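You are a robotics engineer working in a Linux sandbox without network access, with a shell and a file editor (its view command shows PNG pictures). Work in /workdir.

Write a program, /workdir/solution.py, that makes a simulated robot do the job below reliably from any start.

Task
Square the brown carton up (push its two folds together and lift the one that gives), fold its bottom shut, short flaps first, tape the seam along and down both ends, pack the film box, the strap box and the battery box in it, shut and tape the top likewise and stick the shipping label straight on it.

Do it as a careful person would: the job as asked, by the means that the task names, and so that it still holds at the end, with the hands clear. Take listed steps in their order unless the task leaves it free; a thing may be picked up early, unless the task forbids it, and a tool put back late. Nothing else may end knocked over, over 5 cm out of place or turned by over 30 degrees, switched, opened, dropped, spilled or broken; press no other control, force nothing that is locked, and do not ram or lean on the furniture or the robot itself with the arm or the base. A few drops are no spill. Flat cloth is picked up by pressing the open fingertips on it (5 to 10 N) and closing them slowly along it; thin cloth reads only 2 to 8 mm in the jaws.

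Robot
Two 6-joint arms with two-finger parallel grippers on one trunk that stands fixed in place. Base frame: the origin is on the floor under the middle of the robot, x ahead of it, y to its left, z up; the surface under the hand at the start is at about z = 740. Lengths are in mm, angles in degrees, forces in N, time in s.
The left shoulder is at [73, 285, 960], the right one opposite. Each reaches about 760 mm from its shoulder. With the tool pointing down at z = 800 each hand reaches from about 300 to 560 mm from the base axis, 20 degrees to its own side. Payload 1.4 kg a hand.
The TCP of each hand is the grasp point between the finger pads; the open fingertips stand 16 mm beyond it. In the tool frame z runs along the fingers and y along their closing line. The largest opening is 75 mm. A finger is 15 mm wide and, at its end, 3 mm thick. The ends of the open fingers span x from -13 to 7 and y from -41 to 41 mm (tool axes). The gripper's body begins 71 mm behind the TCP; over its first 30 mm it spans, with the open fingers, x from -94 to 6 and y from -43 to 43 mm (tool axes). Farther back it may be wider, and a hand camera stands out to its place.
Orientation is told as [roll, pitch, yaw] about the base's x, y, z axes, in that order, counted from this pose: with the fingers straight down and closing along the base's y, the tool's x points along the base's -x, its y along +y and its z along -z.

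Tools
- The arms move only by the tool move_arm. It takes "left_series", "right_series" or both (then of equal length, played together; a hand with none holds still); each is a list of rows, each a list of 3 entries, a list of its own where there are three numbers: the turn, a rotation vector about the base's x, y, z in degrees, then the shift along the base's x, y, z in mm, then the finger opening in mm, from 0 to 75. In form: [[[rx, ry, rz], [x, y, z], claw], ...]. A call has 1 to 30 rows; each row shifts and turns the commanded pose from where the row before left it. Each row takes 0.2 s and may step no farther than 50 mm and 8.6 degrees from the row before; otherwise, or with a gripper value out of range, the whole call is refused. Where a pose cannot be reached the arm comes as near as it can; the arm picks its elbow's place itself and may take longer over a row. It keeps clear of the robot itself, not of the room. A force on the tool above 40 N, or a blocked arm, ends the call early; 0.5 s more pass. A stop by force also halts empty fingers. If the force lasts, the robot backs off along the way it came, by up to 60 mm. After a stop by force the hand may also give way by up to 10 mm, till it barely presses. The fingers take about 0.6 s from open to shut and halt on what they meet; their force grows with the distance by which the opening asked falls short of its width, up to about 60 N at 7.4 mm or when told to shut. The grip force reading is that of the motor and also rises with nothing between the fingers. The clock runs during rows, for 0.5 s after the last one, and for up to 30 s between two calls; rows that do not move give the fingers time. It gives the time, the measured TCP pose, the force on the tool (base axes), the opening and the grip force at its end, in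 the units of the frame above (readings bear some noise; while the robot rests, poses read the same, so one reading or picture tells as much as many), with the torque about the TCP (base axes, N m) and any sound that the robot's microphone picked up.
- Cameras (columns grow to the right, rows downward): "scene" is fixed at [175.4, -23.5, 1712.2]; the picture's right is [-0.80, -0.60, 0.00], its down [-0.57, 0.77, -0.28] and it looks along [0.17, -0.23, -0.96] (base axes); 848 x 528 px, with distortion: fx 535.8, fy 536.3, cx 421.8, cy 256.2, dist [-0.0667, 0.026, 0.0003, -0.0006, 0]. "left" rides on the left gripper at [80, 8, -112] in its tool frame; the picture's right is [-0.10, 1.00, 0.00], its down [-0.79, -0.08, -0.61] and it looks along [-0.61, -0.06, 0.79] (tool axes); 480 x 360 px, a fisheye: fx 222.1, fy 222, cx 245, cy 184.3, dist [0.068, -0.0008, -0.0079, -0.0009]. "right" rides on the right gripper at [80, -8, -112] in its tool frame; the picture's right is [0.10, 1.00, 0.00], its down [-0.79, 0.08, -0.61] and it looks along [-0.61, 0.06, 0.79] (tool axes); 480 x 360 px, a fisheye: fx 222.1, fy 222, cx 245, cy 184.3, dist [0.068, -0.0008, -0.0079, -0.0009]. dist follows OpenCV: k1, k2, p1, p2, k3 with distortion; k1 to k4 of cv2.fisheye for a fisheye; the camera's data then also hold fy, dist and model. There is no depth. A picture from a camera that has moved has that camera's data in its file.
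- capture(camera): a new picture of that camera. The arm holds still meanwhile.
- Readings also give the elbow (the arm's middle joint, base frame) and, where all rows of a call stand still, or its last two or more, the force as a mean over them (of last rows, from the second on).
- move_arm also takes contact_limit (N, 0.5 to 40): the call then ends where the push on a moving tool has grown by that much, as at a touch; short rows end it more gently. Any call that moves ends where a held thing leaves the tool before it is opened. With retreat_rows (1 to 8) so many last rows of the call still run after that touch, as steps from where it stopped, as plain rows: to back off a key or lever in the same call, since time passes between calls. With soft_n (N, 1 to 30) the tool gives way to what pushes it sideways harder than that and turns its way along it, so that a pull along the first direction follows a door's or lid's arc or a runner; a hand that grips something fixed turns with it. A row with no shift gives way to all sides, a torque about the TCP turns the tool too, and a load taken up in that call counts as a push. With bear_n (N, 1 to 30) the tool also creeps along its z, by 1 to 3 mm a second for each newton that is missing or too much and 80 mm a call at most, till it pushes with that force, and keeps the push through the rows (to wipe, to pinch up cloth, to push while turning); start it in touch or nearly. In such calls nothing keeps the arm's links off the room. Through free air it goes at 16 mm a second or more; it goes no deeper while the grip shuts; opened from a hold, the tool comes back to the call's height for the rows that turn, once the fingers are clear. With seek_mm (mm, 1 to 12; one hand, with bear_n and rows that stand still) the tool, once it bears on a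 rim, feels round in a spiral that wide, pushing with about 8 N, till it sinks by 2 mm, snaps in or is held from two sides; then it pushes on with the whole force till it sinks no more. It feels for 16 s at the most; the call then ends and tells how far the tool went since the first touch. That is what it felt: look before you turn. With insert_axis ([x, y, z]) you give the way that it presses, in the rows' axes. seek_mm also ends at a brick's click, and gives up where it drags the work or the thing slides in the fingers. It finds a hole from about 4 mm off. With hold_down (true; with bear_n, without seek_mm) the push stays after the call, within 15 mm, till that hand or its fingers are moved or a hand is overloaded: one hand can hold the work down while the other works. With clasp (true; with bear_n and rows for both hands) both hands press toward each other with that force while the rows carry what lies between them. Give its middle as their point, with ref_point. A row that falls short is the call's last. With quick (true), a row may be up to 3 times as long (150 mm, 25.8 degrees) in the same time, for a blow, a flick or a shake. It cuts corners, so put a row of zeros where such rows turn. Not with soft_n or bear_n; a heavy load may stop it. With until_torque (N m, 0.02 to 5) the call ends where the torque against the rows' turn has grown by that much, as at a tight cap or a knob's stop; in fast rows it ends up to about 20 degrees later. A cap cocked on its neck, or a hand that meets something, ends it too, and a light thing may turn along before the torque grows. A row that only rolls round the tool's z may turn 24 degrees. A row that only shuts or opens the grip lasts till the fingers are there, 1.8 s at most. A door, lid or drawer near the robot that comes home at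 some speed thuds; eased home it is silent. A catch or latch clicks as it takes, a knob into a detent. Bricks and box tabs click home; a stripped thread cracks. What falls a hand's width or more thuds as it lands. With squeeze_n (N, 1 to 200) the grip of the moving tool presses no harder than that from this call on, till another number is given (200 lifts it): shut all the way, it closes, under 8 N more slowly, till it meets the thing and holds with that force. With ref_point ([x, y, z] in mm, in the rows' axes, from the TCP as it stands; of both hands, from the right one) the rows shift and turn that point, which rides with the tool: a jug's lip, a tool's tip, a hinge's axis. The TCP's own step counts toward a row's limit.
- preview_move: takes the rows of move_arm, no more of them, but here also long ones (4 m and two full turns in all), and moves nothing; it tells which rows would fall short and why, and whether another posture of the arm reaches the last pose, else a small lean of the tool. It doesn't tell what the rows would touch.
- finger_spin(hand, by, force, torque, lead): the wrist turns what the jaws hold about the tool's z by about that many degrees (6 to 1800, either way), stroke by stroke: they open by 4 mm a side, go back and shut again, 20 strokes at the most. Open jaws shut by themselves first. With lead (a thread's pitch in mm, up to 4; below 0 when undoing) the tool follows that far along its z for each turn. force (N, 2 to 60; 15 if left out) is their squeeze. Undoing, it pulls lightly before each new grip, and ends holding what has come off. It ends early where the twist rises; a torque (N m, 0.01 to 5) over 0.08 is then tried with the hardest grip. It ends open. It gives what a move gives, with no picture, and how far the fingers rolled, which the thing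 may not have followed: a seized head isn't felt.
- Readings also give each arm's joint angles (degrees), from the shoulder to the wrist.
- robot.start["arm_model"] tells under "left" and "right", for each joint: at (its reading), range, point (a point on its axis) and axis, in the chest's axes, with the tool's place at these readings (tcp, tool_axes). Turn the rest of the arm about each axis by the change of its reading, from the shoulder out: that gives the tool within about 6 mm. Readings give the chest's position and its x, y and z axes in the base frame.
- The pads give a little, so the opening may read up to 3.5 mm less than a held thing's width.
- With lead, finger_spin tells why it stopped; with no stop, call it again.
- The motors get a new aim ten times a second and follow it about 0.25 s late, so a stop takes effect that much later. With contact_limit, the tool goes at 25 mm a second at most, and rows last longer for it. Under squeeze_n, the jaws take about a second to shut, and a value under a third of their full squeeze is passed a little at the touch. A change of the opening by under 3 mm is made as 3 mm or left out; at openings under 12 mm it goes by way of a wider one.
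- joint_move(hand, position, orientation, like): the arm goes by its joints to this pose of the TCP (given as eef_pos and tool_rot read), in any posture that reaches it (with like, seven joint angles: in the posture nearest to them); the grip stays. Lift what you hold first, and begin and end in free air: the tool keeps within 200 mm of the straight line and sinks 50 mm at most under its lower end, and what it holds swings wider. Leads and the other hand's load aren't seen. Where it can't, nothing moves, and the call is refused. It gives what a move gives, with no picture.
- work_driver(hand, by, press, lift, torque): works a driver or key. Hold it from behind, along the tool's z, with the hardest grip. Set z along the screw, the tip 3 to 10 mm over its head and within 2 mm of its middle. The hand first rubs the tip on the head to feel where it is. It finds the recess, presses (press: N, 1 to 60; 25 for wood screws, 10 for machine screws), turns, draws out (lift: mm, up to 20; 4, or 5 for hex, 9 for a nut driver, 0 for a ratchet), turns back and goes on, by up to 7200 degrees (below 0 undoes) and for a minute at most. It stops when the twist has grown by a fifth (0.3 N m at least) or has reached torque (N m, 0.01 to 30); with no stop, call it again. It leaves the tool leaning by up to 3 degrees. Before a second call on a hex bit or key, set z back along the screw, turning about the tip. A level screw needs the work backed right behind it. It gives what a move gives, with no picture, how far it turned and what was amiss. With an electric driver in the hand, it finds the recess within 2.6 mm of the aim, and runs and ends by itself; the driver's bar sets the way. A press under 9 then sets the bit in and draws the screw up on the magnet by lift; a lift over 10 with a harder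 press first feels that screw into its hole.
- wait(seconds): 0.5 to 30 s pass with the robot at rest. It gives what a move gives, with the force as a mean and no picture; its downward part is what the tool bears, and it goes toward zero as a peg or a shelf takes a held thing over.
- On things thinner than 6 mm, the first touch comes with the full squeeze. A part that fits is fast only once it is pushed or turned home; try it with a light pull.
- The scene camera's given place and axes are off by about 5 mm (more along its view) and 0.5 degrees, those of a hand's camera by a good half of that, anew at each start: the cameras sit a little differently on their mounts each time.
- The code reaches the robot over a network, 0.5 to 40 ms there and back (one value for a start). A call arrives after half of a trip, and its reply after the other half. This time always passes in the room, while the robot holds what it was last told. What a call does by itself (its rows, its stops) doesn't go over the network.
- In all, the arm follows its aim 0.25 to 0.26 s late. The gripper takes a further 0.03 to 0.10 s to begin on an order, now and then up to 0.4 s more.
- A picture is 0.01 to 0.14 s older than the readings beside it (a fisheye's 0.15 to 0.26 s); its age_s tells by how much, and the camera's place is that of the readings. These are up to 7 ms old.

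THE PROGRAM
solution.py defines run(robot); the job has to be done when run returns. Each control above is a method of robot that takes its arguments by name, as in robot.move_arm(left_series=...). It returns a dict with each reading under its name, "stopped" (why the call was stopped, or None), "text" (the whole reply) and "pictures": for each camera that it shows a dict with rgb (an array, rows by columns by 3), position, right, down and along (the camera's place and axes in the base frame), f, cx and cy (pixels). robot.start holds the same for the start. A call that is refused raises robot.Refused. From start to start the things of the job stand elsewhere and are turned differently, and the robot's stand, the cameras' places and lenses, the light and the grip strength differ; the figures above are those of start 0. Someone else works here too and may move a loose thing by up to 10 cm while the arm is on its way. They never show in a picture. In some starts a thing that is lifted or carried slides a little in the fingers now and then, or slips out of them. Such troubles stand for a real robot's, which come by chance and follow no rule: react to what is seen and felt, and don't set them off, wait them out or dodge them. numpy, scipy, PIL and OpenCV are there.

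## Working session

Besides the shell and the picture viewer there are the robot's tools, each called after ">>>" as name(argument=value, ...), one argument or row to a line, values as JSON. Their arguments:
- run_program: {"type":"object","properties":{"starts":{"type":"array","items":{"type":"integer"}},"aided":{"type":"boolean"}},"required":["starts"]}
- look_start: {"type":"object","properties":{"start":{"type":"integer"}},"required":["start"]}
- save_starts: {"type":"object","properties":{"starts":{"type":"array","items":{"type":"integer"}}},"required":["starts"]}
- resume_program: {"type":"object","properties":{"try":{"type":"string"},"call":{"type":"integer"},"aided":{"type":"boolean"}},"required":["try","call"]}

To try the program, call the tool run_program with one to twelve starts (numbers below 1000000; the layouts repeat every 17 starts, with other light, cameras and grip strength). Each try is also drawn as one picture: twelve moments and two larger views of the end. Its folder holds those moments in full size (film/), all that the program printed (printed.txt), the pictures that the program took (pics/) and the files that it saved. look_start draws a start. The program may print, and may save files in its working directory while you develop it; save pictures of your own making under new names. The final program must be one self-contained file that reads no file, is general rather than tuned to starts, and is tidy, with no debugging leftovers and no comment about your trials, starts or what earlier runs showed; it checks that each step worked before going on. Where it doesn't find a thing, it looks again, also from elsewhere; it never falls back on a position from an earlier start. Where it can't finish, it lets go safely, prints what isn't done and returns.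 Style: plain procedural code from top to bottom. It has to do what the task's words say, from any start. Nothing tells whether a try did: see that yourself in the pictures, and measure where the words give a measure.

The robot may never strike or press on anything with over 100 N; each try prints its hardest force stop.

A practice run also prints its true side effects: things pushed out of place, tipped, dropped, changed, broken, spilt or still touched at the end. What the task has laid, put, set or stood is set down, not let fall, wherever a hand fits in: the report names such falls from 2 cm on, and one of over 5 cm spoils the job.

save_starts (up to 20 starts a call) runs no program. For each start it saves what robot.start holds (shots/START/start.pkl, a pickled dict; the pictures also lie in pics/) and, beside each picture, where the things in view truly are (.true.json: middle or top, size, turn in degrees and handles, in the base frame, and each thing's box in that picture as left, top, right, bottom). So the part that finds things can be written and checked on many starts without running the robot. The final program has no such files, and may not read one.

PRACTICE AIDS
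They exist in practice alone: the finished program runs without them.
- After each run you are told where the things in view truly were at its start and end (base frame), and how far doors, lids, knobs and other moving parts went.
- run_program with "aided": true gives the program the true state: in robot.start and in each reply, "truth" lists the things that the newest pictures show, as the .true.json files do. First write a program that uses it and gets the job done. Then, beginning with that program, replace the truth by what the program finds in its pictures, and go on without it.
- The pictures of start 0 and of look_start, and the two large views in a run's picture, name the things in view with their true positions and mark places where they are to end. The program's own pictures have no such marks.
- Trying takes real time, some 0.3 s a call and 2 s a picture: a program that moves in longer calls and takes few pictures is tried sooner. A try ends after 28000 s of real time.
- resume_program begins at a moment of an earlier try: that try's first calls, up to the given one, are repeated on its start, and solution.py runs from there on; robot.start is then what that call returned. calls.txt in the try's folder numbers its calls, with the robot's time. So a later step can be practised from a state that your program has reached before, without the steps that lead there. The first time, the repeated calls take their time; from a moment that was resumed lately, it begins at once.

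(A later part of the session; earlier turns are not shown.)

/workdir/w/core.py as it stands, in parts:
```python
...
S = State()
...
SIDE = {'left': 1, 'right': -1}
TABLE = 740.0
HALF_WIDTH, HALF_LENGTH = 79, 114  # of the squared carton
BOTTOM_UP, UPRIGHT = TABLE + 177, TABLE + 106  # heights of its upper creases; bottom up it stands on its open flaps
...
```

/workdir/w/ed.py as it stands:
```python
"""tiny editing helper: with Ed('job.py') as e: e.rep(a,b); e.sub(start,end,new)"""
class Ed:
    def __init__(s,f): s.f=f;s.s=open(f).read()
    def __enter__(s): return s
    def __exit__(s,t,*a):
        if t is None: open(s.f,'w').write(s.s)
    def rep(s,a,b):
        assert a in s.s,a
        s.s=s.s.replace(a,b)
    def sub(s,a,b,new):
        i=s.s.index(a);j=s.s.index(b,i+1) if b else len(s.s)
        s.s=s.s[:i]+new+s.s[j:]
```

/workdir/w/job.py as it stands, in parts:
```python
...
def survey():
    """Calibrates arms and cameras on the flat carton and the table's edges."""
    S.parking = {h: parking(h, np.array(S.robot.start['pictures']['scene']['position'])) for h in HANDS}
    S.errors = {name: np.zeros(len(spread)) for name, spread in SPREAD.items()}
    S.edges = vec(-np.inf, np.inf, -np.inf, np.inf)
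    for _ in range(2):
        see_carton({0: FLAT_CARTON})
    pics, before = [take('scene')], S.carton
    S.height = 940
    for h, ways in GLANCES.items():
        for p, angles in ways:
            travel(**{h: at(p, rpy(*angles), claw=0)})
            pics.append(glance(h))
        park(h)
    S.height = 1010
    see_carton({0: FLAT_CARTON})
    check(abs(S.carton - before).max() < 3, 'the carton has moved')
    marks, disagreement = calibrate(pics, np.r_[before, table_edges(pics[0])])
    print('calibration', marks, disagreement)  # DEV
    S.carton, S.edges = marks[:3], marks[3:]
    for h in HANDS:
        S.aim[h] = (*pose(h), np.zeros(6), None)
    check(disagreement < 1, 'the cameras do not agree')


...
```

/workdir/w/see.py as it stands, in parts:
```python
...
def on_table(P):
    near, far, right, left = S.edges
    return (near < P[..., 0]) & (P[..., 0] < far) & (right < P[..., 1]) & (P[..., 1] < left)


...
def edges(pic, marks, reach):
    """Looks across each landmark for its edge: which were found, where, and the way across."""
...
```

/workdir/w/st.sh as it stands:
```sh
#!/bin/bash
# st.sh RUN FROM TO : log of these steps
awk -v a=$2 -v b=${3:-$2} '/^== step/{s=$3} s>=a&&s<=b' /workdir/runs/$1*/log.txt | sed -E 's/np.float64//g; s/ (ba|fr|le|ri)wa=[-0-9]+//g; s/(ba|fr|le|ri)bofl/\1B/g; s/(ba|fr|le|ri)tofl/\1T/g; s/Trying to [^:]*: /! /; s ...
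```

```bash
cd /workdir/w; sed -n 860,1274p job.py
```

```text
    move(speed=8, rest=1, **together(both(*path[-1], 0, 2), both(*path[-1], 25)))
    move(speed=20, **both(end + 50 * UP, last_yaw, last_tilt * 2 / 3, 60))


def astray(goal):
    return (abs(S.carton - goal) > (24, 24, 10)).any()


def slide_to(goal, z):
    """Slides the carton to a goal at which it stands lengthwise or crosswise, holding it at height z."""
    path = [(vec(x, y, z), yaw - goal[2], 0) for x, y, yaw in np.linspace(S.carton, goal, 4)]
    carry_clasped(path, HALF_WIDTH if goal[2] % 180 else HALF_LENGTH, 8.5)
    S.carton = goal


def stand_at(goal):
    if astray(goal):
        slide_to(goal, S.hinge - 45)
        see_standing()
        check(not astray(goal), 'it has not come along')


def back_to_work_place():
    see_standing()
    stand_at(S.work)


def tilt_over(goal, height, nearer, depth):
    """Lifts the carton by a point at that height and nearer than its middle, so that it swings onto its far side,
    which is depth beyond the middle, and sets it down at the goal."""
    start, end = vec(*frame_of(S.carton)(-nearer, 0, 0)[:2], TABLE + height), vec(*goal[:2], TABLE + nearer + depth)
    top = TABLE + np.hypot(height, nearer + depth) + 15
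    carry_clasped([(start, S.carton[2], 0), (vec(*start[:2], top), S.carton[2], 34),
                   (vec(*end[:2], top), 0, 60), (end + (5, 0, -2), 0, 70)], HALF_LENGTH, 11)
    S.carton = goal


def feel_stance():
    """Tells how the half-shut carton stands by how far a fingertip comes down in its middle."""
    see_carton({'lying': lying_carton(90, 55)})
    middle, R = frame_of(S.carton)(-35, 0, 0), rpy(0, -15, 20)
    approach(right=tip(middle + 965 * UP, R, claw=0))
    for z, stance in ((900, 'bottom up'), (878, 'on its side')):
        move(speed=10, rest=2, right=tip(middle + z * UP, R))
        show('right')  # DEV
        if lag('right')[2] > 9:
            break
    else:
        stance = 'upright'
    print('   stance', stance)  # DEV
    move(speed=20, right=tip(middle + 965 * UP, R))
    if stance != 'on its side':
        S.carton, S.hinge = vec(*middle[:2], S.carton[2]), UPRIGHT if stance == 'upright' else BOTTOM_UP
        S.flaps = dict.fromkeys(S.flaps, 0 if stance == 'upright' else 90)
        see_standing()
    return stance


def lying_place():
    return vec(max(S.work[0] + 15, 430), S.work[1], 0)


def turn_over():
    """Tilts the carton onto its side, and from there onto its taped bottom."""
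    for _ in range(5):
        stance = feel_stance()
        if stance == 'upright':
            S.height = 1010
            return stand_at(S.work)
        if stance == 'bottom up':
            stand_at(S.work)
            tilt_over(lying_place(), 129, 38, HALF_WIDTH)
        elif astray(lying_place()):
            slide_to(lying_place(), TABLE + 70)
        else:
            tilt_over(S.work, HALF_WIDTH, 21, 55)
    raise Trouble('it keeps falling back')


def work_place(wanted=(430, -180)):
    """Where, near the wanted place, the carton can stand and turn freely, with both hands reaching it."""
    def merit(place):
        ways = [('left', at_short_flap('left', place, -25, 55, 25)), ('left', at_short_flap('left', place, 22, -34, 8)),
                ('left', at_long_flap(place, 1, 0)), ('right', at_roller(place, -150, -40, 108)),
                ('left', clasp('left', vec(*place[:2], 792), 0, 0, 50, 124))]
        reach = min(leeway(h, way) for h, way in ways)
        lying = frame_of(place, TABLE)(block(np.linspace(-125, 100, 6), (-HALF_LENGTH, HALF_LENGTH), (0,)))
        free = min(room(vec(*place[:2], TABLE)[None]) - 145, room(lying) - 20, 10)
        return min(free, reach) - np.hypot(*(place[:2] - wanted)) / 12

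    distances = [x for x in range(400, 451, 10) if S.edges[0] + 90 < x < max(S.edges[0] + 245, 401)]
    return max((vec(x, y, 0) for x in distances for y in range(-180, -330, -10)), key=merit)


# ------------------------------------------------------------------ packing
def at_box(name, place, lean=0, off=0, roll=0, up=0, claw=None):
    """A hand across a box, its camera toward the box's yaw. With lean its fingers point away from there."""
    Q = Rz(place[2]) @ Rx(roll)
    p = vec(*place[:2], TABLE + BOXES[name][1][2] - 3) + Q @ vec(off, 0, up)
    return at(p, Q @ frame((-sin(lean), 0, -cos(lean)), x=(1, 0, 0)), claw=claw)


def access(h, name, place, *how):
    """The leeway of a hand at a box and on its way up from there."""
    least = leeway(h, at_box(name, place, *how), name)
    if least < 3:
        return least - 50
    low = at_box(name, place, *how, 60)
    return min(least, *[leeway(h, at(*between(low, raised(h, low), t)), name) for t in (0, 0.25, 0.5)])


def packing_grip(name, place):
    """The right hand's best upright grip, as the carton needs it: its merit, the turn of the box's yaw, and how."""
    def merit(turn, how):
        return min(access('right', name, place + (0, 0, turn), *how), 30) - abs(how[2]) / 3

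    hows = [(0, 22 if name == 'battery box' else -8, roll) for roll in (-12, 0, 12)]
    return max((merit(turn, how), turn, how) for turn in (0, 180) for how in hows)


def relay(name):
    """A hand, a grip and a free spot with which a box gets into the reach of the packing grip."""
    def ease(h, turn, lean, off, roll):
        free = min(access(h, name, place + (0, 0, turn), lean, off, roll), 25)
        return free - abs(lean) / 10 - off / 10 - abs(roll) / 3

    size, place = BOXES[name][1], S.things[name]
    outline = block(np.linspace(-0.5, 0.5, 5) * size[0], np.linspace(-0.5, 0.5, 3) * size[1], (0,))
    near = int(S.edges[0])
    grid = product(range(max(near + 60, 270), near + 330, 30), range(-480, 181, 30), range(0, 180, 30))
    spots = [vec(x, y, yaw) for x, y, yaw in grid if 250 < np.hypot(x - 60, y + 300) < 545]
    spots = [(packing_grip(name, p)[0], p) for p in spots if room(frame_of(p, TABLE)(outline), handled=name) > 22]
    spots = sorted(spots, key=lambda t: -t[0])[:150]
    grips = list(product((0, 180), (-30, -15, 0, 15, 30, 40, 50), (0, size[0] / 2 - 18), (-20, -10, 0, 10, 20)))
    plans = []
    for h in HANDS:
        for taking, turn, lean, off, roll in sorted((ease(h, *how), *how) for how in grips)[-2:]:
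            for (again, free), end in product(spots if taking > -20 else (), (0, 180)):
                goal = free + (0, 0, end)
                merit = min(taking + 5, again, access(h, name, goal, lean, off, 0), 25)
                plans.append((merit - np.linalg.norm((goal - place)[:2]) / 100, h, turn, (lean, off, roll), goal))
    return max(plans, key=lambda plan: plan[0], default=(-99, None, None, None, None))


def pick_box(h, name, turn, how):
    """Takes a box across its breadth. If a finger lands on the box, tries a little to either side.
    A box that stands on its edge is tipped flat first."""
    def way(up, aside=0, claw=None):
        place = S.things[name]
        return at_box(name, place + Rz(place[2]) @ vec(0, aside, turn), *how, up, claw)

    breadth, height = BOXES[name][1][1:]
    look = at_box(name, S.things[name] + (0, 0, turn), min(how[0], 15), *how[1:], 70 + max(how[0], 0) / 2, 75)
    travel(**{h: eased(h, look)})
    check(still_there(h, name), 'the %s has moved' % name)
    for aside in (0, 8, -8):
        move(speed=15, rest=1, **{h: [way(35, aside), way(0, aside)]})
        if lag(h)[2] < 10:
            break
        show(h)  # DEV
    show(h)  # DEV
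    grip(3, **{h: breadth - 12})
    if width(h) < breadth - 6:
        grip(3, **{h: height - 12})
        if holds(h, height - 5, height + 3):
            tipped = [at_box(name, S.things[name] + (0, 0, turn), *how[:2], roll, 3) for roll in (50, -50)]
            move(turn=4, rest=2, **{h: max(tipped, key=lambda w: leeway(h, w, name))})
            raise Trouble('the %s stood on its edge' % name)
    check(holds(h, breadth - 6, breadth + 6), 'the %s is not in the fingers' % name)
    S.load[h] = (1.5, vec(0, 0, 15))
    move(speed=15, rest=1, **{h: way(50)})
    show(h)  # DEV


def set_box_down(h, name, goal, lean, off, roll=0):
    def way(up):
        return at_box(name, goal, lean, off, roll, up)

    travel(**{h: way(50)})
    move(speed=12, **{h: way(10)})
    S.load[h] = None
    move(speed=6, rest=1, **{h: way(0)})
    grip(2, **{h: 75})
    move(speed=20, **{h: way(60)})
    S.things[name] = goal


def berth(name):
    """A box's place in the carton and the height of its underside. The two long boxes lie side by side
    on the floor and the small one across them, all clear of the short flaps' sweep."""
    x, turn, floor = {'film box': (39, 90, 748), 'strap box': (-39, 90, 748), 'battery box': (-11, 0, 788)}[name]
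    return vec(*frame_of(S.carton)(x, 0, 0)[:2], S.carton[2] + turn), floor


def put_in(name):
    """Lowers the held box between the flaps into its berth, and lets go once it is felt to be down."""
    size, W, Z = BOXES[name][1], frame_of(S.carton), Rz(S.carton[2])
    top = berth(name)[1] + size[2]
    if name == 'battery box':
        ways = [at(W(x, 2, z), Z @ DOWN) for x, z in ((-38, 975), (-38, 845), (-33, top + 10), (-33, top - 3))]
    else:
        side = 1 if name == 'film box' else -1
        stages = ((0, -12, 975, 0), (18, -12, 880, 6), (30, -8, 838, 10), (33, -3, 820, 10),
                  (33, -3, top + 15, 10), (33, -3, top + 3, 10))
        ways = [at(W(side * x, y, z), Z @ Ry(-side * roll) @ rpy(0, 0, 90)) for x, y, z, roll in stages]
    ways[0] = eased('right', ways[0])
    approach(right=ways[0])
    move(speed=10, right=ways[1:-1])
    S.load['right'] = None
    move(speed=6, rest=1, right=ways[-1])
    show('right'); shot('in')  # DEV
    check(holds('right', size[1] - 6, size[1] + 6), 'the %s has slipped out' % name)
    check(lag('right')[2] < 16, 'the %s does not go down' % name)
    grip(2, right=size[1] + 8)
    move(speed=15, right=ways[-2::-1])


def is_packed(name):
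    travel(right=eased('right', at(frame_of(S.carton)(0, -12, 1010), rpy(0, 0, S.carton[2] + 90))))
    pic, (place, floor) = glance('right'), berth(name)
    found, quality = locate(pic, box_shape(name, floor), place, 40, 18)
    versus(name, found, quality, pic); print('   berth', I(place))  # DEV
    return quality > 0.4


def fetch_box(names):
    """Takes whichever of these boxes is the handiest in the packing grip, and tells its name and how it was taken.
    A box that is out of that grip's reach is brought nearer first; a carton that is in the way is slid aside."""
    for _ in range(4):
        find(*names)
        (merit, turn, how), name = max((packing_grip(name, S.things[name]), name) for name in names)
        if merit >= 8:
            print(' direct', name, round(merit), turn, how)  # DEV
            pick_box('right', name, turn, how)
            return name, turn, how
        (merit, h, turn, how, goal), name = max(((relay(name), name) for name in names), key=lambda plan: plan[0][0])
        print(' relay', name, round(merit), h, turn, how, goal)  # DEV
        aside = work_place((400, -320))
        if merit < 10 and astray(aside):
            stand_at(aside)
        else:
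            check(merit > -15, 'the %s is out of reach' % name)
            pick_box(h, name, turn, how)
            set_box_down(h, name, goal, *how[:2])
    raise Trouble('no box can be brought into reach')


def pack(*names):
    see_standing()
    if not (S.fetched and is_packed(S.fetched)):
        name, turn, how = fetch_box([name for name in names if name in S.things])
        S.fetched = name
        try:
            put_in(name)
        except Trouble:
            if holds('right', BOXES[name][1][1] - 6, BOXES[name][1][1] + 6):
                set_box_down('right', name, S.things[name] + (0, 0, turn), *how)
            raise
    del S.things[S.fetched]
    S.fetched, S.work = None, work_place()


# ------------------------------------------------------------------ the label, and tidying up
def at_label(place, z, roll, along, up, slope, claw=None):
    """The left fingers above and below a label that lies at place and height z, so far along it."""
    return tip(frame_of(place, z)(along, 0, up), rpy(0, slope - 90, place[2]) @ Rz(roll), claw=claw)


def label_goal():
    return vec(*frame_of(S.carton)(32, 0, 0)[:2], S.carton[2] - 90)


def fetch_label():
    """Pinches the end of the label that stands out of the feeder, with the fingers as level as the reach allows,
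    and peels it off. If they feel the feeder's bar under it, they take it nearer its end."""
    def way(roll, slope, along, up, claw=None):
        return at_label(S.things['label'], FEEDER, roll, along, up, slope - (along + 42) / 6 + up / 8, claw)

    def merit(how):
        taking = [leeway('left', way(*how, along, up), 'label') for along, up in ((-42, 0), (-76, 8), (-76, 45))]
        return min(*taking, leeway('left', at_label(label_goal(), LID, how[0], -38, 12, 20)), 15) - how[1] / 2

    find('label')
    how = max(product((90, -90), range(15, 40, 3)), key=merit)
    print('label', how, round(merit(how)))  # DEV
    travel(left=eased('left', way(how[0], 40, -76, 80, 40)))
    check(still_there('left', 'label'), 'the label has moved')
    move(speed=15, left=way(*how, -80, 45))
    move(speed=10, left=[way(*how, -76, 6), way(*how, -42, 0)])
    for along in (-42, -49, -56):
        move(rest=2, left=way(*how, along, 0, 16))
        grip(3, left=0)
        show('left'); shot('label', 130, c=vec(*S.things['label'][:2], 815))  # DEV
        if width('left') < 2:
            break
    check(width('left') < 2, 'the fingers have caught the feeder')
    move(speed=8, left=[way(*how, -76, 8), way(*how, -82, 45)])
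    move(speed=15, left=way(*how, -82, 140))
    show('left')  # DEV
    park()
    sheet = SHAPES['label']['face up'][1:]
    check(locate(take('scene'), sheet, S.things['label'], 40, 24)[1] < 0.4, 'it is still on the feeder')
    S.label_roll = how[0]


def see_label(near, rise, slope):
    """Looks along the label from the right hand. Its left end is so high above the carton."""
    travel(right=eased('right', at(frame_of(S.carton)(32, -70, 1010), rpy(0, 0, S.carton[2] + 90), claw=75)))
    sheet = np.array([(x * cos(slope), y, UPRIGHT + rise - (x + 57) * sin(slope))
                      for x in (-57, 57) for y in (-38, 38)])
    pic = glance('right')
    place, quality = locate(pic, [('paper', [sheet])], near, 40, 24)
    versus('label', place, quality, pic); print('   goal', I(near)); crop(pic, vec(*near[:2], 850), 130, 'lab', overlay(pic, [('white', [sheet])], place))  # DEV
    check(quality > 0.3, 'the label is not to be seen')
    return place


def lay_label():
    """Lowers the label on the carton, pins its free end with the right hand and draws the left one off."""
    def way(along, up):
        return at_label(aim, LID, S.label_roll, along, up, 20)

    see_standing()
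    aim = goal = label_goal()
    approach(left=way(-38, 65))
    seen = see_label(goal, 74, 20)
    if abs(goal[2] - seen[2]) > 3 or abs(goal[0] - seen[0]) > 6:
        aim = goal + (goal - seen) * (1, 0, 0.8)
    move(speed=6, rest=1, left=[way(-32, 35), way(-38, 12)])
    pin, R = frame_of(goal, LID)(35, 0, 0), rpy(0, -15, 20)
    travel(right=tip(pin + 40 * UP, R, claw=0))
    move(speed=8, rest=2, right=[tip(pin, R), tip(pin, R, -5 * UP)])
    S.label_roll, off = None, [way(-83, 20), way(-100, 85)]
    grip(3, left=14)
    move(speed=8, left=off[0])
    move(speed=20, left=off[1])
    show('right'); shot('laid', 130)  # DEV
    move(speed=12, right=[tip(pin, R), tip(pin + 40 * UP, R)])


def press_label():
    see_standing()
    place, R = see_label(label_goal(), 0, 0), rpy(0, -15, 20)
    travel(right=tip(frame_of(place, 890)(0, 0, 0), R, claw=0))
    for along, across in ((0, 0), (-42, 22), (-42, -22), (42, -22), (42, 22)):
        p = frame_of(place, LID)(along, across, 0)
        move(speed=12, rest=1, right=[tip(p + 20 * UP, R), tip(p, R), tip(p, R, -5 * UP)])
        move(speed=12, right=[tip(p, R), tip(p + 20 * UP, R)])
    check((abs(see_label(place, 0, 0) - label_goal()) < (15, 40, 8)).all(), 'it lies askew')


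def straighten_gun():
    shift_gun(S.gun_home)


# ------------------------------------------------------------------ the job
def shutting(end):
    return [('fold the short %s flaps' % end, fold_short_flaps),
            ('fold the far %s flap' % end, fold_long_flap, 'far', 1),
            ('fold the near %s flap' % end, fold_long_flap, 'near', -1),
            ('tape one end of the %s' % end, tape_end),
            ('turn the carton crosswise', turn_quarter, 0, HALF_WIDTH, 88),
            ('turn its other end to the tape gun', turn_quarter, 90, HALF_LENGTH, 54),
            ('tape the other end of the %s' % end, tape_end)]


STEPS = [('calibrate the cameras', survey),
         ('find the things', find_things),
         ('square the carton up', square_up),
         ('stand it bottom up', stand_up),
         *shutting('bottom'),
         ('turn the carton over', turn_over),
         ('pack the first long box', pack, 'film box', 'strap box'),
         ('pack the second long box', pack, 'film box', 'strap box'),
         ('pack the battery box', pack, 'battery box'),
         ('slide the carton to where it can be shut', back_to_work_place),
         *shutting('top'),
         ('put the tape gun straight', straighten_gun),
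         ('take the label', fetch_label),
         ('lay it on the carton', lay_label),
         ('press it down straight', press_label)]


def let_go():
    """Opens the hands that are down at the work, draws them back and parks the arms."""
    for _ in range(3):
        with suppress(Trouble, S.robot.Refused):
            for h in HANDS:
                S.load[h] = None
                if S.aim[h][0][2] < S.height - 5 and not (h == 'left' and S.label_roll):
                    move(rest=2, options=dict(squeeze_n=200), **{h: shifted(h, 0, min(width(h) + 20, 75))})
                    move(speed=15, **{h: eased(h, shifted(h, 15 * UP - 45 * S.aim[h][1][:, 2]))})
            return park()


def run(robot):
    start_arms(robot)
    S.teal, S.things, S.lies, S.glanced, S.carton = {}, {}, {}, {}, vec(430, -160, 0)
    S.fetched, S.label_roll, S.gun_astray = None, None, True
    for number, (what, step, *arguments) in enumerate(STEPS):
        if skip(number): continue  # DEV
        for attempt in range(6):
            try:
                step(*arguments)
                break
            except (Trouble, robot.Refused) as trouble:
                print('Trying to %s: %s.' % (what, trouble))
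                let_go()
                if D.once: return  # DEV
        else:
            print('Not done: %s.' % '; '.join(step[0] for step in STEPS[number:]))
            return
    park()
    if D.last < 26: return  # DEV
    print('The carton is packed, taped and labelled.')
```

```bash
cd /workdir/runs; for d in 11[2-8]_start*; do s=${d##*start}; l=$((s%17)); grep -h -A1 '^calibration' $d/printed.txt 2>/dev/null | tr '\n' ' ' | sed 's/==.*//' | awk -v d=$d -v l=$l '{printf "%2d %s %s\n", l, d, $0}'; done | sed 's/calibration//; s/\.[0-9]* / /g' | sort -n | cut -c1-110 | head -80
```

```text
(no output)
```

```bash
cd /workdir/runs; ls | tail -5; ls 118_start253 | head; grep -n calibration 118_start253/printed.txt; ls -d *_start* | wc -l
```

```text
118_start256
118_start257
118_start258
118_start259
118_start260
D.pkl
calls.txt
film
film.png
log.txt
pics
printed.txt
s01_135.png
s02_see.png
s03_see.png
254
```

```bash
cd /workdir/runs; for d in 1[01][0-9]_start*; do s=${d##*start}; l=$((s%17)); [ -f $d/log.txt ] && grep -h -A1 'calibration' $d/log.txt | head -2 | tr '\n' ' ' | sed 's/==.*//' | awk -v d=$d -v l=$l '{printf "%2d %s %s\n", l, d, $0}'; done | sed 's/calibration//' | sed -E 's/([0-9]{2,})\.[0-9]*/\1/g; s/ +/ /g' | sort -n | cut -c1-90 | head -90
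```

```text
 0 102_start68 [ 310 -253 24 144 837 -922 268] 0.21231105621867 
 0 103_start68 [ 310 -253 24 144 837 -922 268] 0.19043677323496908 
 0 105_start68 [ 310 -253 24 144 836 -921 268] 0.19569964549938912 
 0 106_start102 [ 307 -250 24 140 835 -921 271] 0.20250396527230075 
 0 107_start68 [ 310 -253 24 144 837 -922 268] 0.21940839434611353 
 0 108_start68 [ 310 -253 24 144 837 -922 268] 0.22068325172443434 
 0 111_start102 [ 307 -250 24 141 834 -920 272] 0.20470842501456513 
 0 113_start221 [ 310 -248 24 144 839 -916 275] 0.20465104450365218 
 0 118_start255 [ 311 -252 24 145 841 -921 270] 0.20684632639046038 
 1 106_start103 [ 491 -266 -19 302 1000 -920 275] 0.2575944644253288 
 1 111_start103 [ 490 -265 -19 302 1000 -919 276] 0.2200294593737211 
 1 113_start222 [ 488 -270 -19 299 997 -923 270] 0.23224945759713303 
 1 118_start256 [ 487 -269 -19 299 995 -923 271] 0.2352588139245793 
 2 106_start104 [ 440 -248 -0.2 241 936 -919 275] 0.262892440928158 
 2 111_start206 [ 441 -245 -0.2 242 937 -914 278] 0.254987892665379 
 2 112_start206 [ 442 -245 -0.2 242 939 -914 278] 0.25253563764446274 
 2 113_start223 [ 442 -255 -0.2 242 938 -926 268] 0.22313591591930837 
 2 117_start240 [ 443 -252 -0.1 244 938 -922 270] 0.26955999561130645 
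 2 118_start257 [ 441 -253 -0.2 242 939 -925 270] 0.23522958540632732 
 3 106_start105 [ 462 -171 -7.5 304 1001 -829 364] 0.2665074100868838 
 3 111_start105 [ 461 -170 -7.4 304 1000 -830 364] 0.254226187846219 
 3 113_start224 [ 457 -166 -7.5 300 997 -822 370] 0.260575296756524 
 3 117_start241 [ 456 -163 -7.4 298 995 -821 373] 0.23329204672294818 
 3 118_start258 [ 458 -164 -7.3 301 998 -822 371] 0.26219003993408163 
 4 106_start106 [ 430 -93 3. 202 899 -729 465] 0.2350196884871565 
 4 111_start208 [ 430 -90 3. 201 897 -725 469] 0.23297191027376002 
 4 112_start208 [ 430 -90 2.9 202 898 -725 469] 0.24138594358423854 
 4 113_start225 [ 424 -88 2.9 195 891 -723 473] 0.28476412212082397 
 4 117_start242 [ 427 -93 2.9 199 894 -729 465] 0.2179843164468469 
 4 118_start259 [ 424 -93 3. 196 892 -729 465] 0.23922275080998695 
 5 100_start73 [ 361 -221 12 202 898 -878 314] 0.19155126011651535 
 5 102_start73 [ 362 -222 12 203 899 -877 315] 0.20849391783303228 
 5 103_start73 [ 362 -221 12 203 899 -877 315] 0.19190401634743556 
 5 105_start73 [ 362 -222 12 203 898 -877 315] 0.19596524565623058 
 5 106_start107 [ 362 -218 11 202 898 -875 319] 0.17940597504571076 
 5 107_start73 [ 362 -222 12 203 899 -877 315] 0.2116624729991087 
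 5 111_start107 [ 362 -219 11 202 898 -875 318] 0.16744708984279624 
 5 112_start209 [ 358 -219 12 199 894 -875 318] 0.23531242308820033 
 5 113_start226 [ 361 -217 12 202 896 -872 319] 0.18955205396405023 
 5 117_start243 [ 361 -218 12 201 898 -874 320] 0.22192492065985853 
 5 118_start260 [ 363 -221 12 204 899 -877 315] 0.2235815103587152 
 6 100_start57 [ 393 -200 -0.1 195 889 -870 321] 0.1771785201306087 
 6 100_start74 [ 392 -201 -0.1 193 887 -871 321] 0.2055821295737939 
 6 103_start57 [ 393 -200 -0.1 194 889 -870 321 ] 0.18462560309880274 
 6 105_start57 [ 393 -200 -0.1 194 889 -869 321] 0.21425611008466144 
 6 106_start108 [ 390 -203 -0.1 191 886 -876 319 ] 0.20986265004683913 
 6 107_start57 [ 393 -200 -0.1 195 889 -870 321] 0.19091401429083854 
 6 108_start57 [ 394 -201 -0.1 195 889 -870 321 ] 0.20177169378903975 
 6 113_start227 [ 388 -204 -0.1 189 883 -875 318] 0.264349431246419 
 6 117_start244 [ 390 -202 -0.1 191 886 -872 321 ] 0.19448521760665433 
 7 106_start109 [ 388 -134 3.8 198 891 -772 422] 0.2360239732173265 
 7 112_start211 [ 393 -131 3.9 203 896 -765 425] 0.2751555556860473 
 7 117_start245 [ 395 -134 3.8 205 901 -773 422] 0.24010689500365875 
 8 106_start110 [ 470 -155 -1.2 296 991 -824 370] 0.2782280820973179 
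 8 111_start110 [ 470 -155 -1.3 296 991 -824 370] 0.3027660543587812 
 8 112_start212 [ 472 -158 -1.3 297 994 -829 366] 0.2582603155157117 
 8 117_start246 [ 467 -142 -1.2 294 986 -810 384] 0.27415323768867894 
 9 106_start111 [ 287 -80 0.4 148 846 -775 422] 0.1933670274293844 
 9 107_start111 [ 287 -81 0.4 148 846 -775 421] 0.18109131667776165 
 9 108_start111 [ 287 -80 0.4 148 846 -775 422] 0.17906315157795957 
 9 112_start213 [ 283 -80 0.4 144 841 -775 421] 0.18567293176210575 
 9 117_start247 [ 280 -80 0.4 246 838 -775 421] 0.15506799839248153 
 9 118_start247 [ 281 -79 0.4 247 839 -775 422] 0.17919011854453604 
10 102_start61 [ 536 -248 -12 341 1037 -875 317] 0.22773905703111347 
10 112_start214 [ 533 -252 -12 338 1031 -879 314] 0.2024465318118362 
10 113_start214 [ 533 -251 -12 338 1031 -879 315] 0.2220550909951748 
10 117_start231 [ 538 -250 -12 343 1037 -877 314] 0.256653159568879 
10 117_start248 [ 536 -253 -11 341 1035 -882 312] 0.23666619449542323 
11 112_start215 [ 435 -126 31 247 943 -776 418] 0.263595654131162 
11 117_start232 [ 434 -131 31 247 943 -779 415 ] 0.30873701192105674 
11 117_start249 [ 438 -128 31 250 947 -777 419] 0.26946491393588323 
12 112_start216 [ 388 -294 -17 201 896 -922 271] 0.2467353571624497 
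12 118_start250 [ 383 -288 -17 197 889 -914 275] 0.2069591191064819 
13 112_start217 [ 569 -269 -23 295 990 -931 263] 0.20673746344024813 
13 118_start251 [ 569 -263 -23 295 992 -923 270] 0.29502280214898513 
14 111_start201 [ 286 -107 2. 166 862 -762 436 ] 0.2542705175421588 
14 112_start201 [ 286 -107 2.1 166 861 -762 435] 0.24834240101301808 
14 112_start218 [ 286 -111 2.1 166 861 -768 431] 0.2717439425805622 
14 113_start201 [ 286 -107 2.1 166 862 -763 435] 0.25856076856417093 
14 113_start218 [ 286 -111 2.1 166 861 -767 431] 0.23866802732792214 
14 118_start252 [ 280 -120 1.5 156 857 -778 420] 0.20360809322702658 
15 102_start66 [ 513 -95 -9.2 353 1050 -775 419] 0.16934255423594569 
15 103_start66 [ 513 -95 -9.2 353 1050 -774 420] 0.18671961639001974 
15 105_start66 [ 511 -95 -9.2 351 1049 -775 420 ] 0.1699015465194066 
15 106_start100 [ 516 -96 -9.3 356 1055 -774 420 ] 0.1803246630652753 
15 113_start219 [ 514 -97 -9.2 355 1051 -776 417] 0.17480091197642733 
15 118_start253 [ 523 -98 -9.1 364 805 -775 418] 0.30682570919556085 
16 106_start101 [ 388 -60 0.2 246 944 -773 419] 0.25738543766808497 
16 113_start220 [ 391 -59 0.2 250 946 -774 419 ] 0.240688540273362 
16 118_start254 [ 385 -61 0.1 243 941 -777 418] 0.23230485682919605 
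```

```bash
cd /workdir/w; python3 - <<'E'
from ed import Ed
with Ed('job.py') as e:
    e.rep("""    distances = [x for x in range(400, 451, 10) if S.edges[0] + 90 < x < max(S.edges[0] + 245, 401)]
""", """    distances = {max(min(x, S.edges[0] + 240), S.edges[0] + 95, 400) for x in range(400, 451, 10)}
""")
with Ed('see.py') as e:
    e.rep("""    near, far, right, left = S.edges
    return (near < P[..., 0]) & (P[..., 0] < far) & (right < P[..., 1]) & (P[..., 1] < left)
""", """    \"\"\"An edge that was hidden may lie farther out than it seemed, as far as the table's size allows.\"\"\"
    low, high, xy = S.edges[::2], S.edges[1::2], P[..., :2]
    return ((np.minimum(low, high - TABLE_SIZE) < xy) & (xy < np.maximum(high, low + TABLE_SIZE))).all(-1)
""")
with Ed('core.py') as e:
    e.rep("TABLE = 740.0\n", "TABLE, TABLE_SIZE = 740.0, (695, 1195)\n")
E
N=70 W=170 ./st.sh 118_start251 3 4; N=14 W=170 ./st.sh 118_start254 3 ; cat dbg.py | head -120
```

```text
== step 3 call 108 t 233.1
  scene [466 -273 -9] q0.96 lying  [470 -272 742] -99.0 0
  see film box scene [676 -51 -22] q0.78  true [681 -52 759] -22.0
  see strap box scene [389 -53 -22] q0.94  true [393 -53 760] -23.0
  see battery box scene [382 48 -66] q0.86  true [387 47 755] 114.0
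work place [ 430. -250.    0.]
 r tip[391 -249 938] err[5 -1 13][-1 -3 -1] F[1 -1 -4] w6.0
 r tip[497 -242 979] err[3 2 22][1 -3 -1] F[-8 0 6] w2.8
    stand  baB=20 baT=10 frB=1 [353 -246 889] -91.0 100
  scene [401 -246 0] q0.80 standing  [331 -247 866] -90.0 90
== step 4 call 127 t 263.9
  scene [401 -247 0] q0.80 standing  [331 -247 866] -90.0 90
 l tip[427 -96 922] err[33 43 53][2 -5 5] F[5 10 17] w74.0
 r tip[423 -410 885] err[30 -55 16][-9 -7 -5] F[1 -14 9] w73.5
    arc  baB=3 frB=1 frT=-15 leB=3 riB=2 [367 -245 864] -89.0 90
 l tip[403 -101 882] err[11 44 7][7 0 3] F[0 12 5] w21.0
 r tip[397 -383 880] err[6 -34 5][-7 -2 -4] F[4 -12 2] w21.5
    short  baB=4 frB=1 frT=-2 leB=2 riB=2 [349 -241 866] -89.0 90
   bent 144 left 145
    rest  baB=4 baT=5 leB=1 riB=2 [308 -242 866] -87.0 90
! they do not go down far enough.
  scene [375 -245 3] q0.69 standing  riB=2 [308 -242 866] -87.0 90
 l tip[383 -93 922] err[20 43 52][2 -3 4] F[2 14 16] w73.8
 r tip[409 -408 888] err[36 -54 19][-9 -9 -5] F[2 -16 10] w73.5
    arc  baB=4 frT=-17 leB=3 riB=2 [338 -246 863] -83.0 90
 l tip[364 -101 880] err[3 43 5][7 1 2] F[2 7 8] w20.5
 r tip[383 -384 882] err[13 -37 7][-7 -4 -4] F[5 -14 4] w19.8
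    short  baB=4 frT=-5 leB=3 riB=2 [322 -244 866] -82.0 90
   bent 146 right 146
    rest  baB=4 baT=6 leB=1 riB=1 [282 -248 862] -81.0 88
! they do not go down far enough.
  scene [341 -246 9] q0.60 standing  riB=1 [282 -248 862] -81.0 88
 l tip[321 -96 919] err[1 43 49][4 0 0] F[1 13 20] w73.2
 r tip[384 -411 886] err[35 -56 16][-10 -9 -5] F[1 -15 11] w73.8
    arc  baB=3 baT=8 leB=3 riB=2 riT=2 [291 -256 862] -78.0 88
 l tip[319 -101 884] err[1 45 10][8 1 1] F[-3 15 7] w19.0
 r tip[362 -386 881] err[17 -37 6][-8 -4 -4] F[6 -12 2] w19.8
    short  baB=4 frT=-6 leB=2 leT=2 riB=2 [284 -253 862] -81.0 88
   bent 144 left 147
    rest  baB=4 baT=6 leB=1 riB=1 [181 -250 817] -90.0 63
! they do not go down far enough.
  left [261 -248 27] q0.54 standing  baB=4 leB=1 riB=1 [181 -250 818] -90.0 63
   refined [203 -268 59] 0.47
UNREACH left [  45. -180. 1070.] [107.   6. 112.   8. 148. 155.]
STOP ["left hand out of reach, approached as far as the arm can: row 13 (row 13: the arm would meet the robot's body; short by 33.0 mm and 3.0 degrees)"]
! an arm was stopped on its way.
STOP ["left hand out of reach, approached as far as the arm can: row 1 (row 1: the arm would meet the robot's body; short by 15.0 mm and 6.0 degrees)"]
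STOP ["left hand out of reach, approached as far as the arm can: row 1 (row 1: the arm would meet the robot's body; short by 14.0 mm and 6.0 degrees)"]
STOP ["left hand out of reach, approached as far as the arm can: row 1 (row 1: the arm would meet the robot's body; short by 14.0 mm and 5.0 degrees)"]
  scene [222 -258 91] q0.51 standing  baB=4 riB=1 [181 -250 818] -90.0 64
  right [222 -258 91] q0.51 standing  baB=4 baT=6 leB=1 riB=1 [181 -250 818] -90.0 64
  left [222 -258 91] q0.51 standing  baB=4 leB=1 riB=1 [181 -250 818] -90.0 64
   refined [222 -254 92] 0.51
UNREACH left [  42. -267. 1070.] [ 104.   57.   13.   93.  133. -159.]
STOP ['left hand out of reach, approached as far as the arm can: row 15 (row 15: the arm would meet the other arm; short by 6.0 mm and 1.0 degrees)']
! an arm was stopped on its way.
  scene [221 -254 91] q0.51 standing  baB=4 riB=1 [181 -250 818] -90.0 64
  right [221 -254 91] q0.51 standing  baB=4 baT=6 leB=1 riB=1 [181 -250 818] -90.0 64
  left [238 -190 48] q0.52 standing  baB=4 leB=1 riB=1 [181 -250 818] -90.0 64
   refined [205 -265 60] 0.49
UNREACH left [  46. -180. 1070.] [107.   7. 111.   9. 148. 157.]
STOP ["left hand out of reach, approached as far as the arm can: row 13 (row 13: the arm would meet the robot's body; short by 30.0 mm and 3.0 degrees)"]
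! an arm was stopped on its way.
STOP ["left hand out of reach, approached as far as the arm can: row 1 (row 1: the arm would meet the robot's body; short by 11.0 mm and 4.0 degrees)"]
STOP ["left hand out of reach, approached as far as the arm can: row 1 (row 1: the arm would meet the robot's body; short by 12.0 mm and 5.0 degrees)"]
STOP ["left hand out of reach, approached as far as the arm can: row 1 (row 1: the arm would meet the robot's body; short by 9.0 mm and 4.0 degrees)"]
Not done: fold the short bottom flaps; fold the far bottom flap; fold the near bottom flap; tape one end of the bottom; turn the carton crosswise; turn its other end to t
END t 516.7 calls 251
== step 3 call 101 t 224.2
  scene [456 -105 -1] q0.94 lying  [463 -111 742] -91.0 0
  see film box scene [583 91 1] q0.80  true [590 92 759] 1.0
  see strap box scene [383 106 -8] q0.91  true [390 107 760] -8.0
  see battery box scene [389 232 63] q0.80  true [395 232 755] 62.0
work place [ 430. -180.    0.]
 r tip[381 -95 948] err[8 3 22][1 -5 1] F[2 2 -2] w2.7
 r tip[487 -169 968] err[-7 5 11][2 0 1] F[-10 1 2] w2.7
    stand  baB=9 baT=5 [349 -166 867] -90.0 90
  scene [413 -172 -1] q0.78 standing  [344 -166 866] -90.0 90
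"""development hooks: logging against the truth, pictures, saved states for resuming"""
from see import *
import pickle,os,sys,time
np.set_printoptions(precision=1,suppress=True,linewidth=200)
ST='/workdir/w/st3/';os.makedirs(ST,exist_ok=True)
class D: once=False;first=0;last=99;calls=0;k=0;truth={};dry=False;shots=True;robot=None;key=None;pics=[]
def I(a): return '['+' '.join(str(int(round(x))) for x in a)+']'
class Counted:
    def __init__(s,r): s.r=r;s.start=r.start;s.Refused=r.Refused
    def __getattr__(s,n):
        def call(**k):
            D.calls+=1;r=getattr(s.r,n)(**k)
            if n=='capture' and 'truth' in r: D.truth={t['name']:t for t in r['truth']}
            return r
        return call
def begin(job,robot,last=99,shots=True,once=False):
    D.once=once
    sys.stdout=open('log.txt','w',buffering=1)
    D.first,D.last,D.calls,D.k,D.state,D.shots,D.pics=0,last,0,0,None,shots,[];S.keep=lambda p:D.pics.append({k:v for k,v in p.items() if k!='tones'}|dict(truth=D.truth,call=D.calls,teal=S.teal[p['camera']]))
    r=robot.start
    if r['time']>0:
        key=np.array([r['time'],r['left_eef_pos'][0],r['right_eef_pos'][1]])
        d,_,f=min((np.abs((np.array([float(x) for x in f[:-4].split('_')])-key)*[2,1,1]).max(),-os.path.getmtime(ST+f),f) for f in os.listdir(ST))
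        assert d<3,('no state',d)
        D.first,D.calls,D.state=pickle.load(open(ST+f,'rb'))
    try: job.run(Counted(robot))
    finally:
        if not D.dry: pickle.dump(dict(pics=D.pics,errors=S.errors),open('D.pkl','wb'))
        print('END t',S.reply['time'],'calls',D.calls)
def skip(n):
    if n<D.first or n>D.last+1: return True
    if n==D.first and D.state:
        S.__dict__.update(D.state);S.lies={k:'face up' for k in SHAPES}|S.lies;S.edges=D.state['edges'] if 'edges' in D.state else vec(S.edge,S.edge+695,-900,420)
    r=S.reply
    if not D.dry: pickle.dump((n,D.calls,{k:v for k,v in S.__dict__.items() if k not in('robot','reply','keep')}),open(ST+'%s_%s_%s.pkl'%(r['time'],r['left_eef_pos'][0],r['right_eef_pos'][1]),'wb'))
    print('== step',n,'call',D.calls,'t',r['time']);return n>D.last
def show(*hs):
    for h in hs or HANDS:
        p,R=pose(h);a=S.aim[h]
        print(f" {h[0]} tip{I(p+16*R[:,2])} err{I(p+16*R[:,2]-a[0]-16*a[1][:,2])}{I(turn_of(R@a[1].T))} F{I(S.reply[h+'_wrist_force'])} w{width(h)}")
def crop(pic,c,r,name,im=None):
    u,v=project(pic,c);k=int(r*pic['f']/np.linalg.norm(c-pic['position']))
    im=cv2.getRectSubPix(np.ascontiguousarray(pic['rgb'][:,:,::-1]) if im is None else im,(2*k,2*k),(float(u),float(v)))
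    D.k+=1;cv2.imwrite(f's{D.k:02d}_{name}.png',cv2.resize(im,(400,400),interpolation=cv2.INTER_CUBIC))
def ang():
    s=''
    for n,t in sorted(D.truth.items()):
        if 'now' in t and abs(t['now'])>1: s+=' '+''.join(w[:2] for w in n.split()[2:])+f"={t['now']:.0f}"
    t=D.truth.get('brown carton');return s+(f" {I(t['centre'])} {t['yaw']} {t['tilt']}" if t else '')
def shot(name,r=250,cam='scene',c=None):
    if D.dry or not D.shots: return
    pic=take(cam);print('   ',name,ang())
    if cam=='scene': crop(pic,vec(*S.carton[:2],850) if c is None else c,r,name)
    else: D.k+=1;cv2.imwrite(f's{D.k:02d}_{name}.png',cv2.resize(pic['rgb'][:,:,::-1],(400,300),interpolation=cv2.INTER_AREA))
def overlay(pic,shape,place,im=None,col=(0,255,255)):
    im=pic['rgb'][:,:,::-1].copy() if im is None else im
    for c,solids in shape:
        for s in solids: cv2.polylines(im,[cv2.convexHull((project(pic,frame_of(place)(s))*16).astype(np.int32))],True,col,1,cv2.LINE_AA,4)
    return im
def versus(name,place,quality,pic,key=None,shapes=None):
    if place is None: print('  see',name,'nothing');return
    t=D.truth.get({'label':'shipping label','tape gun':'red tape gun'}.get(name,name))
    if name=='carton':
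        tr=ang()
        if D.shots and key!=0: crop(pic,vec(*place[:2],850),250,'see',overlay(pic,shapes[key],place))
    else: tr=f"true {I(t.get('centre',t.get('top')))} {t['yaw']}" if t else ''
    print(f"  see {name} {pic['camera']} {I(place)} q{quality:.2f} {key if key is not None else ''}",tr)

def pivot(stage):
    if D.dry or not D.shots: return
    take('scene');t=D.truth.get('brown carton');w=D.truth.get('brown carton back wall');o=''
    if t and w:
        a,b=vec(*t['centre']),vec(*w['centre']);u=unit(b-a);v=np.cross(u,Rz(stage[1])[:,1]);v=-v
        o=f"theta {atan(u[2],-u[0]):.0f} mid {I((a+b)/2)} grip "+' '.join(I([(fingertips(h)-(a+b)/2)@k for k in (u,v)]) for h in HANDS)
    print('  P',I(stage[0]),stage[2],o,'Fy',I([S.reply[h+'_wrist_force'][1] for h in HANDS]))

def rel(tag):
    if D.dry or not D.shots: return
    pic=take('scene');t=D.truth.get('red tape gun');p,R=pose('right')
    print(' ',tag,'w',width('right'),'gf',S.reply['right_grasp_force'],I(p),t and (I(t['centre']),t['yaw'],t.get('tilt')),'F',I(S.reply['right_wrist_force']),S.heard[-2:])
    crop(pic,p-vec(0,0,80),250,tag)
```

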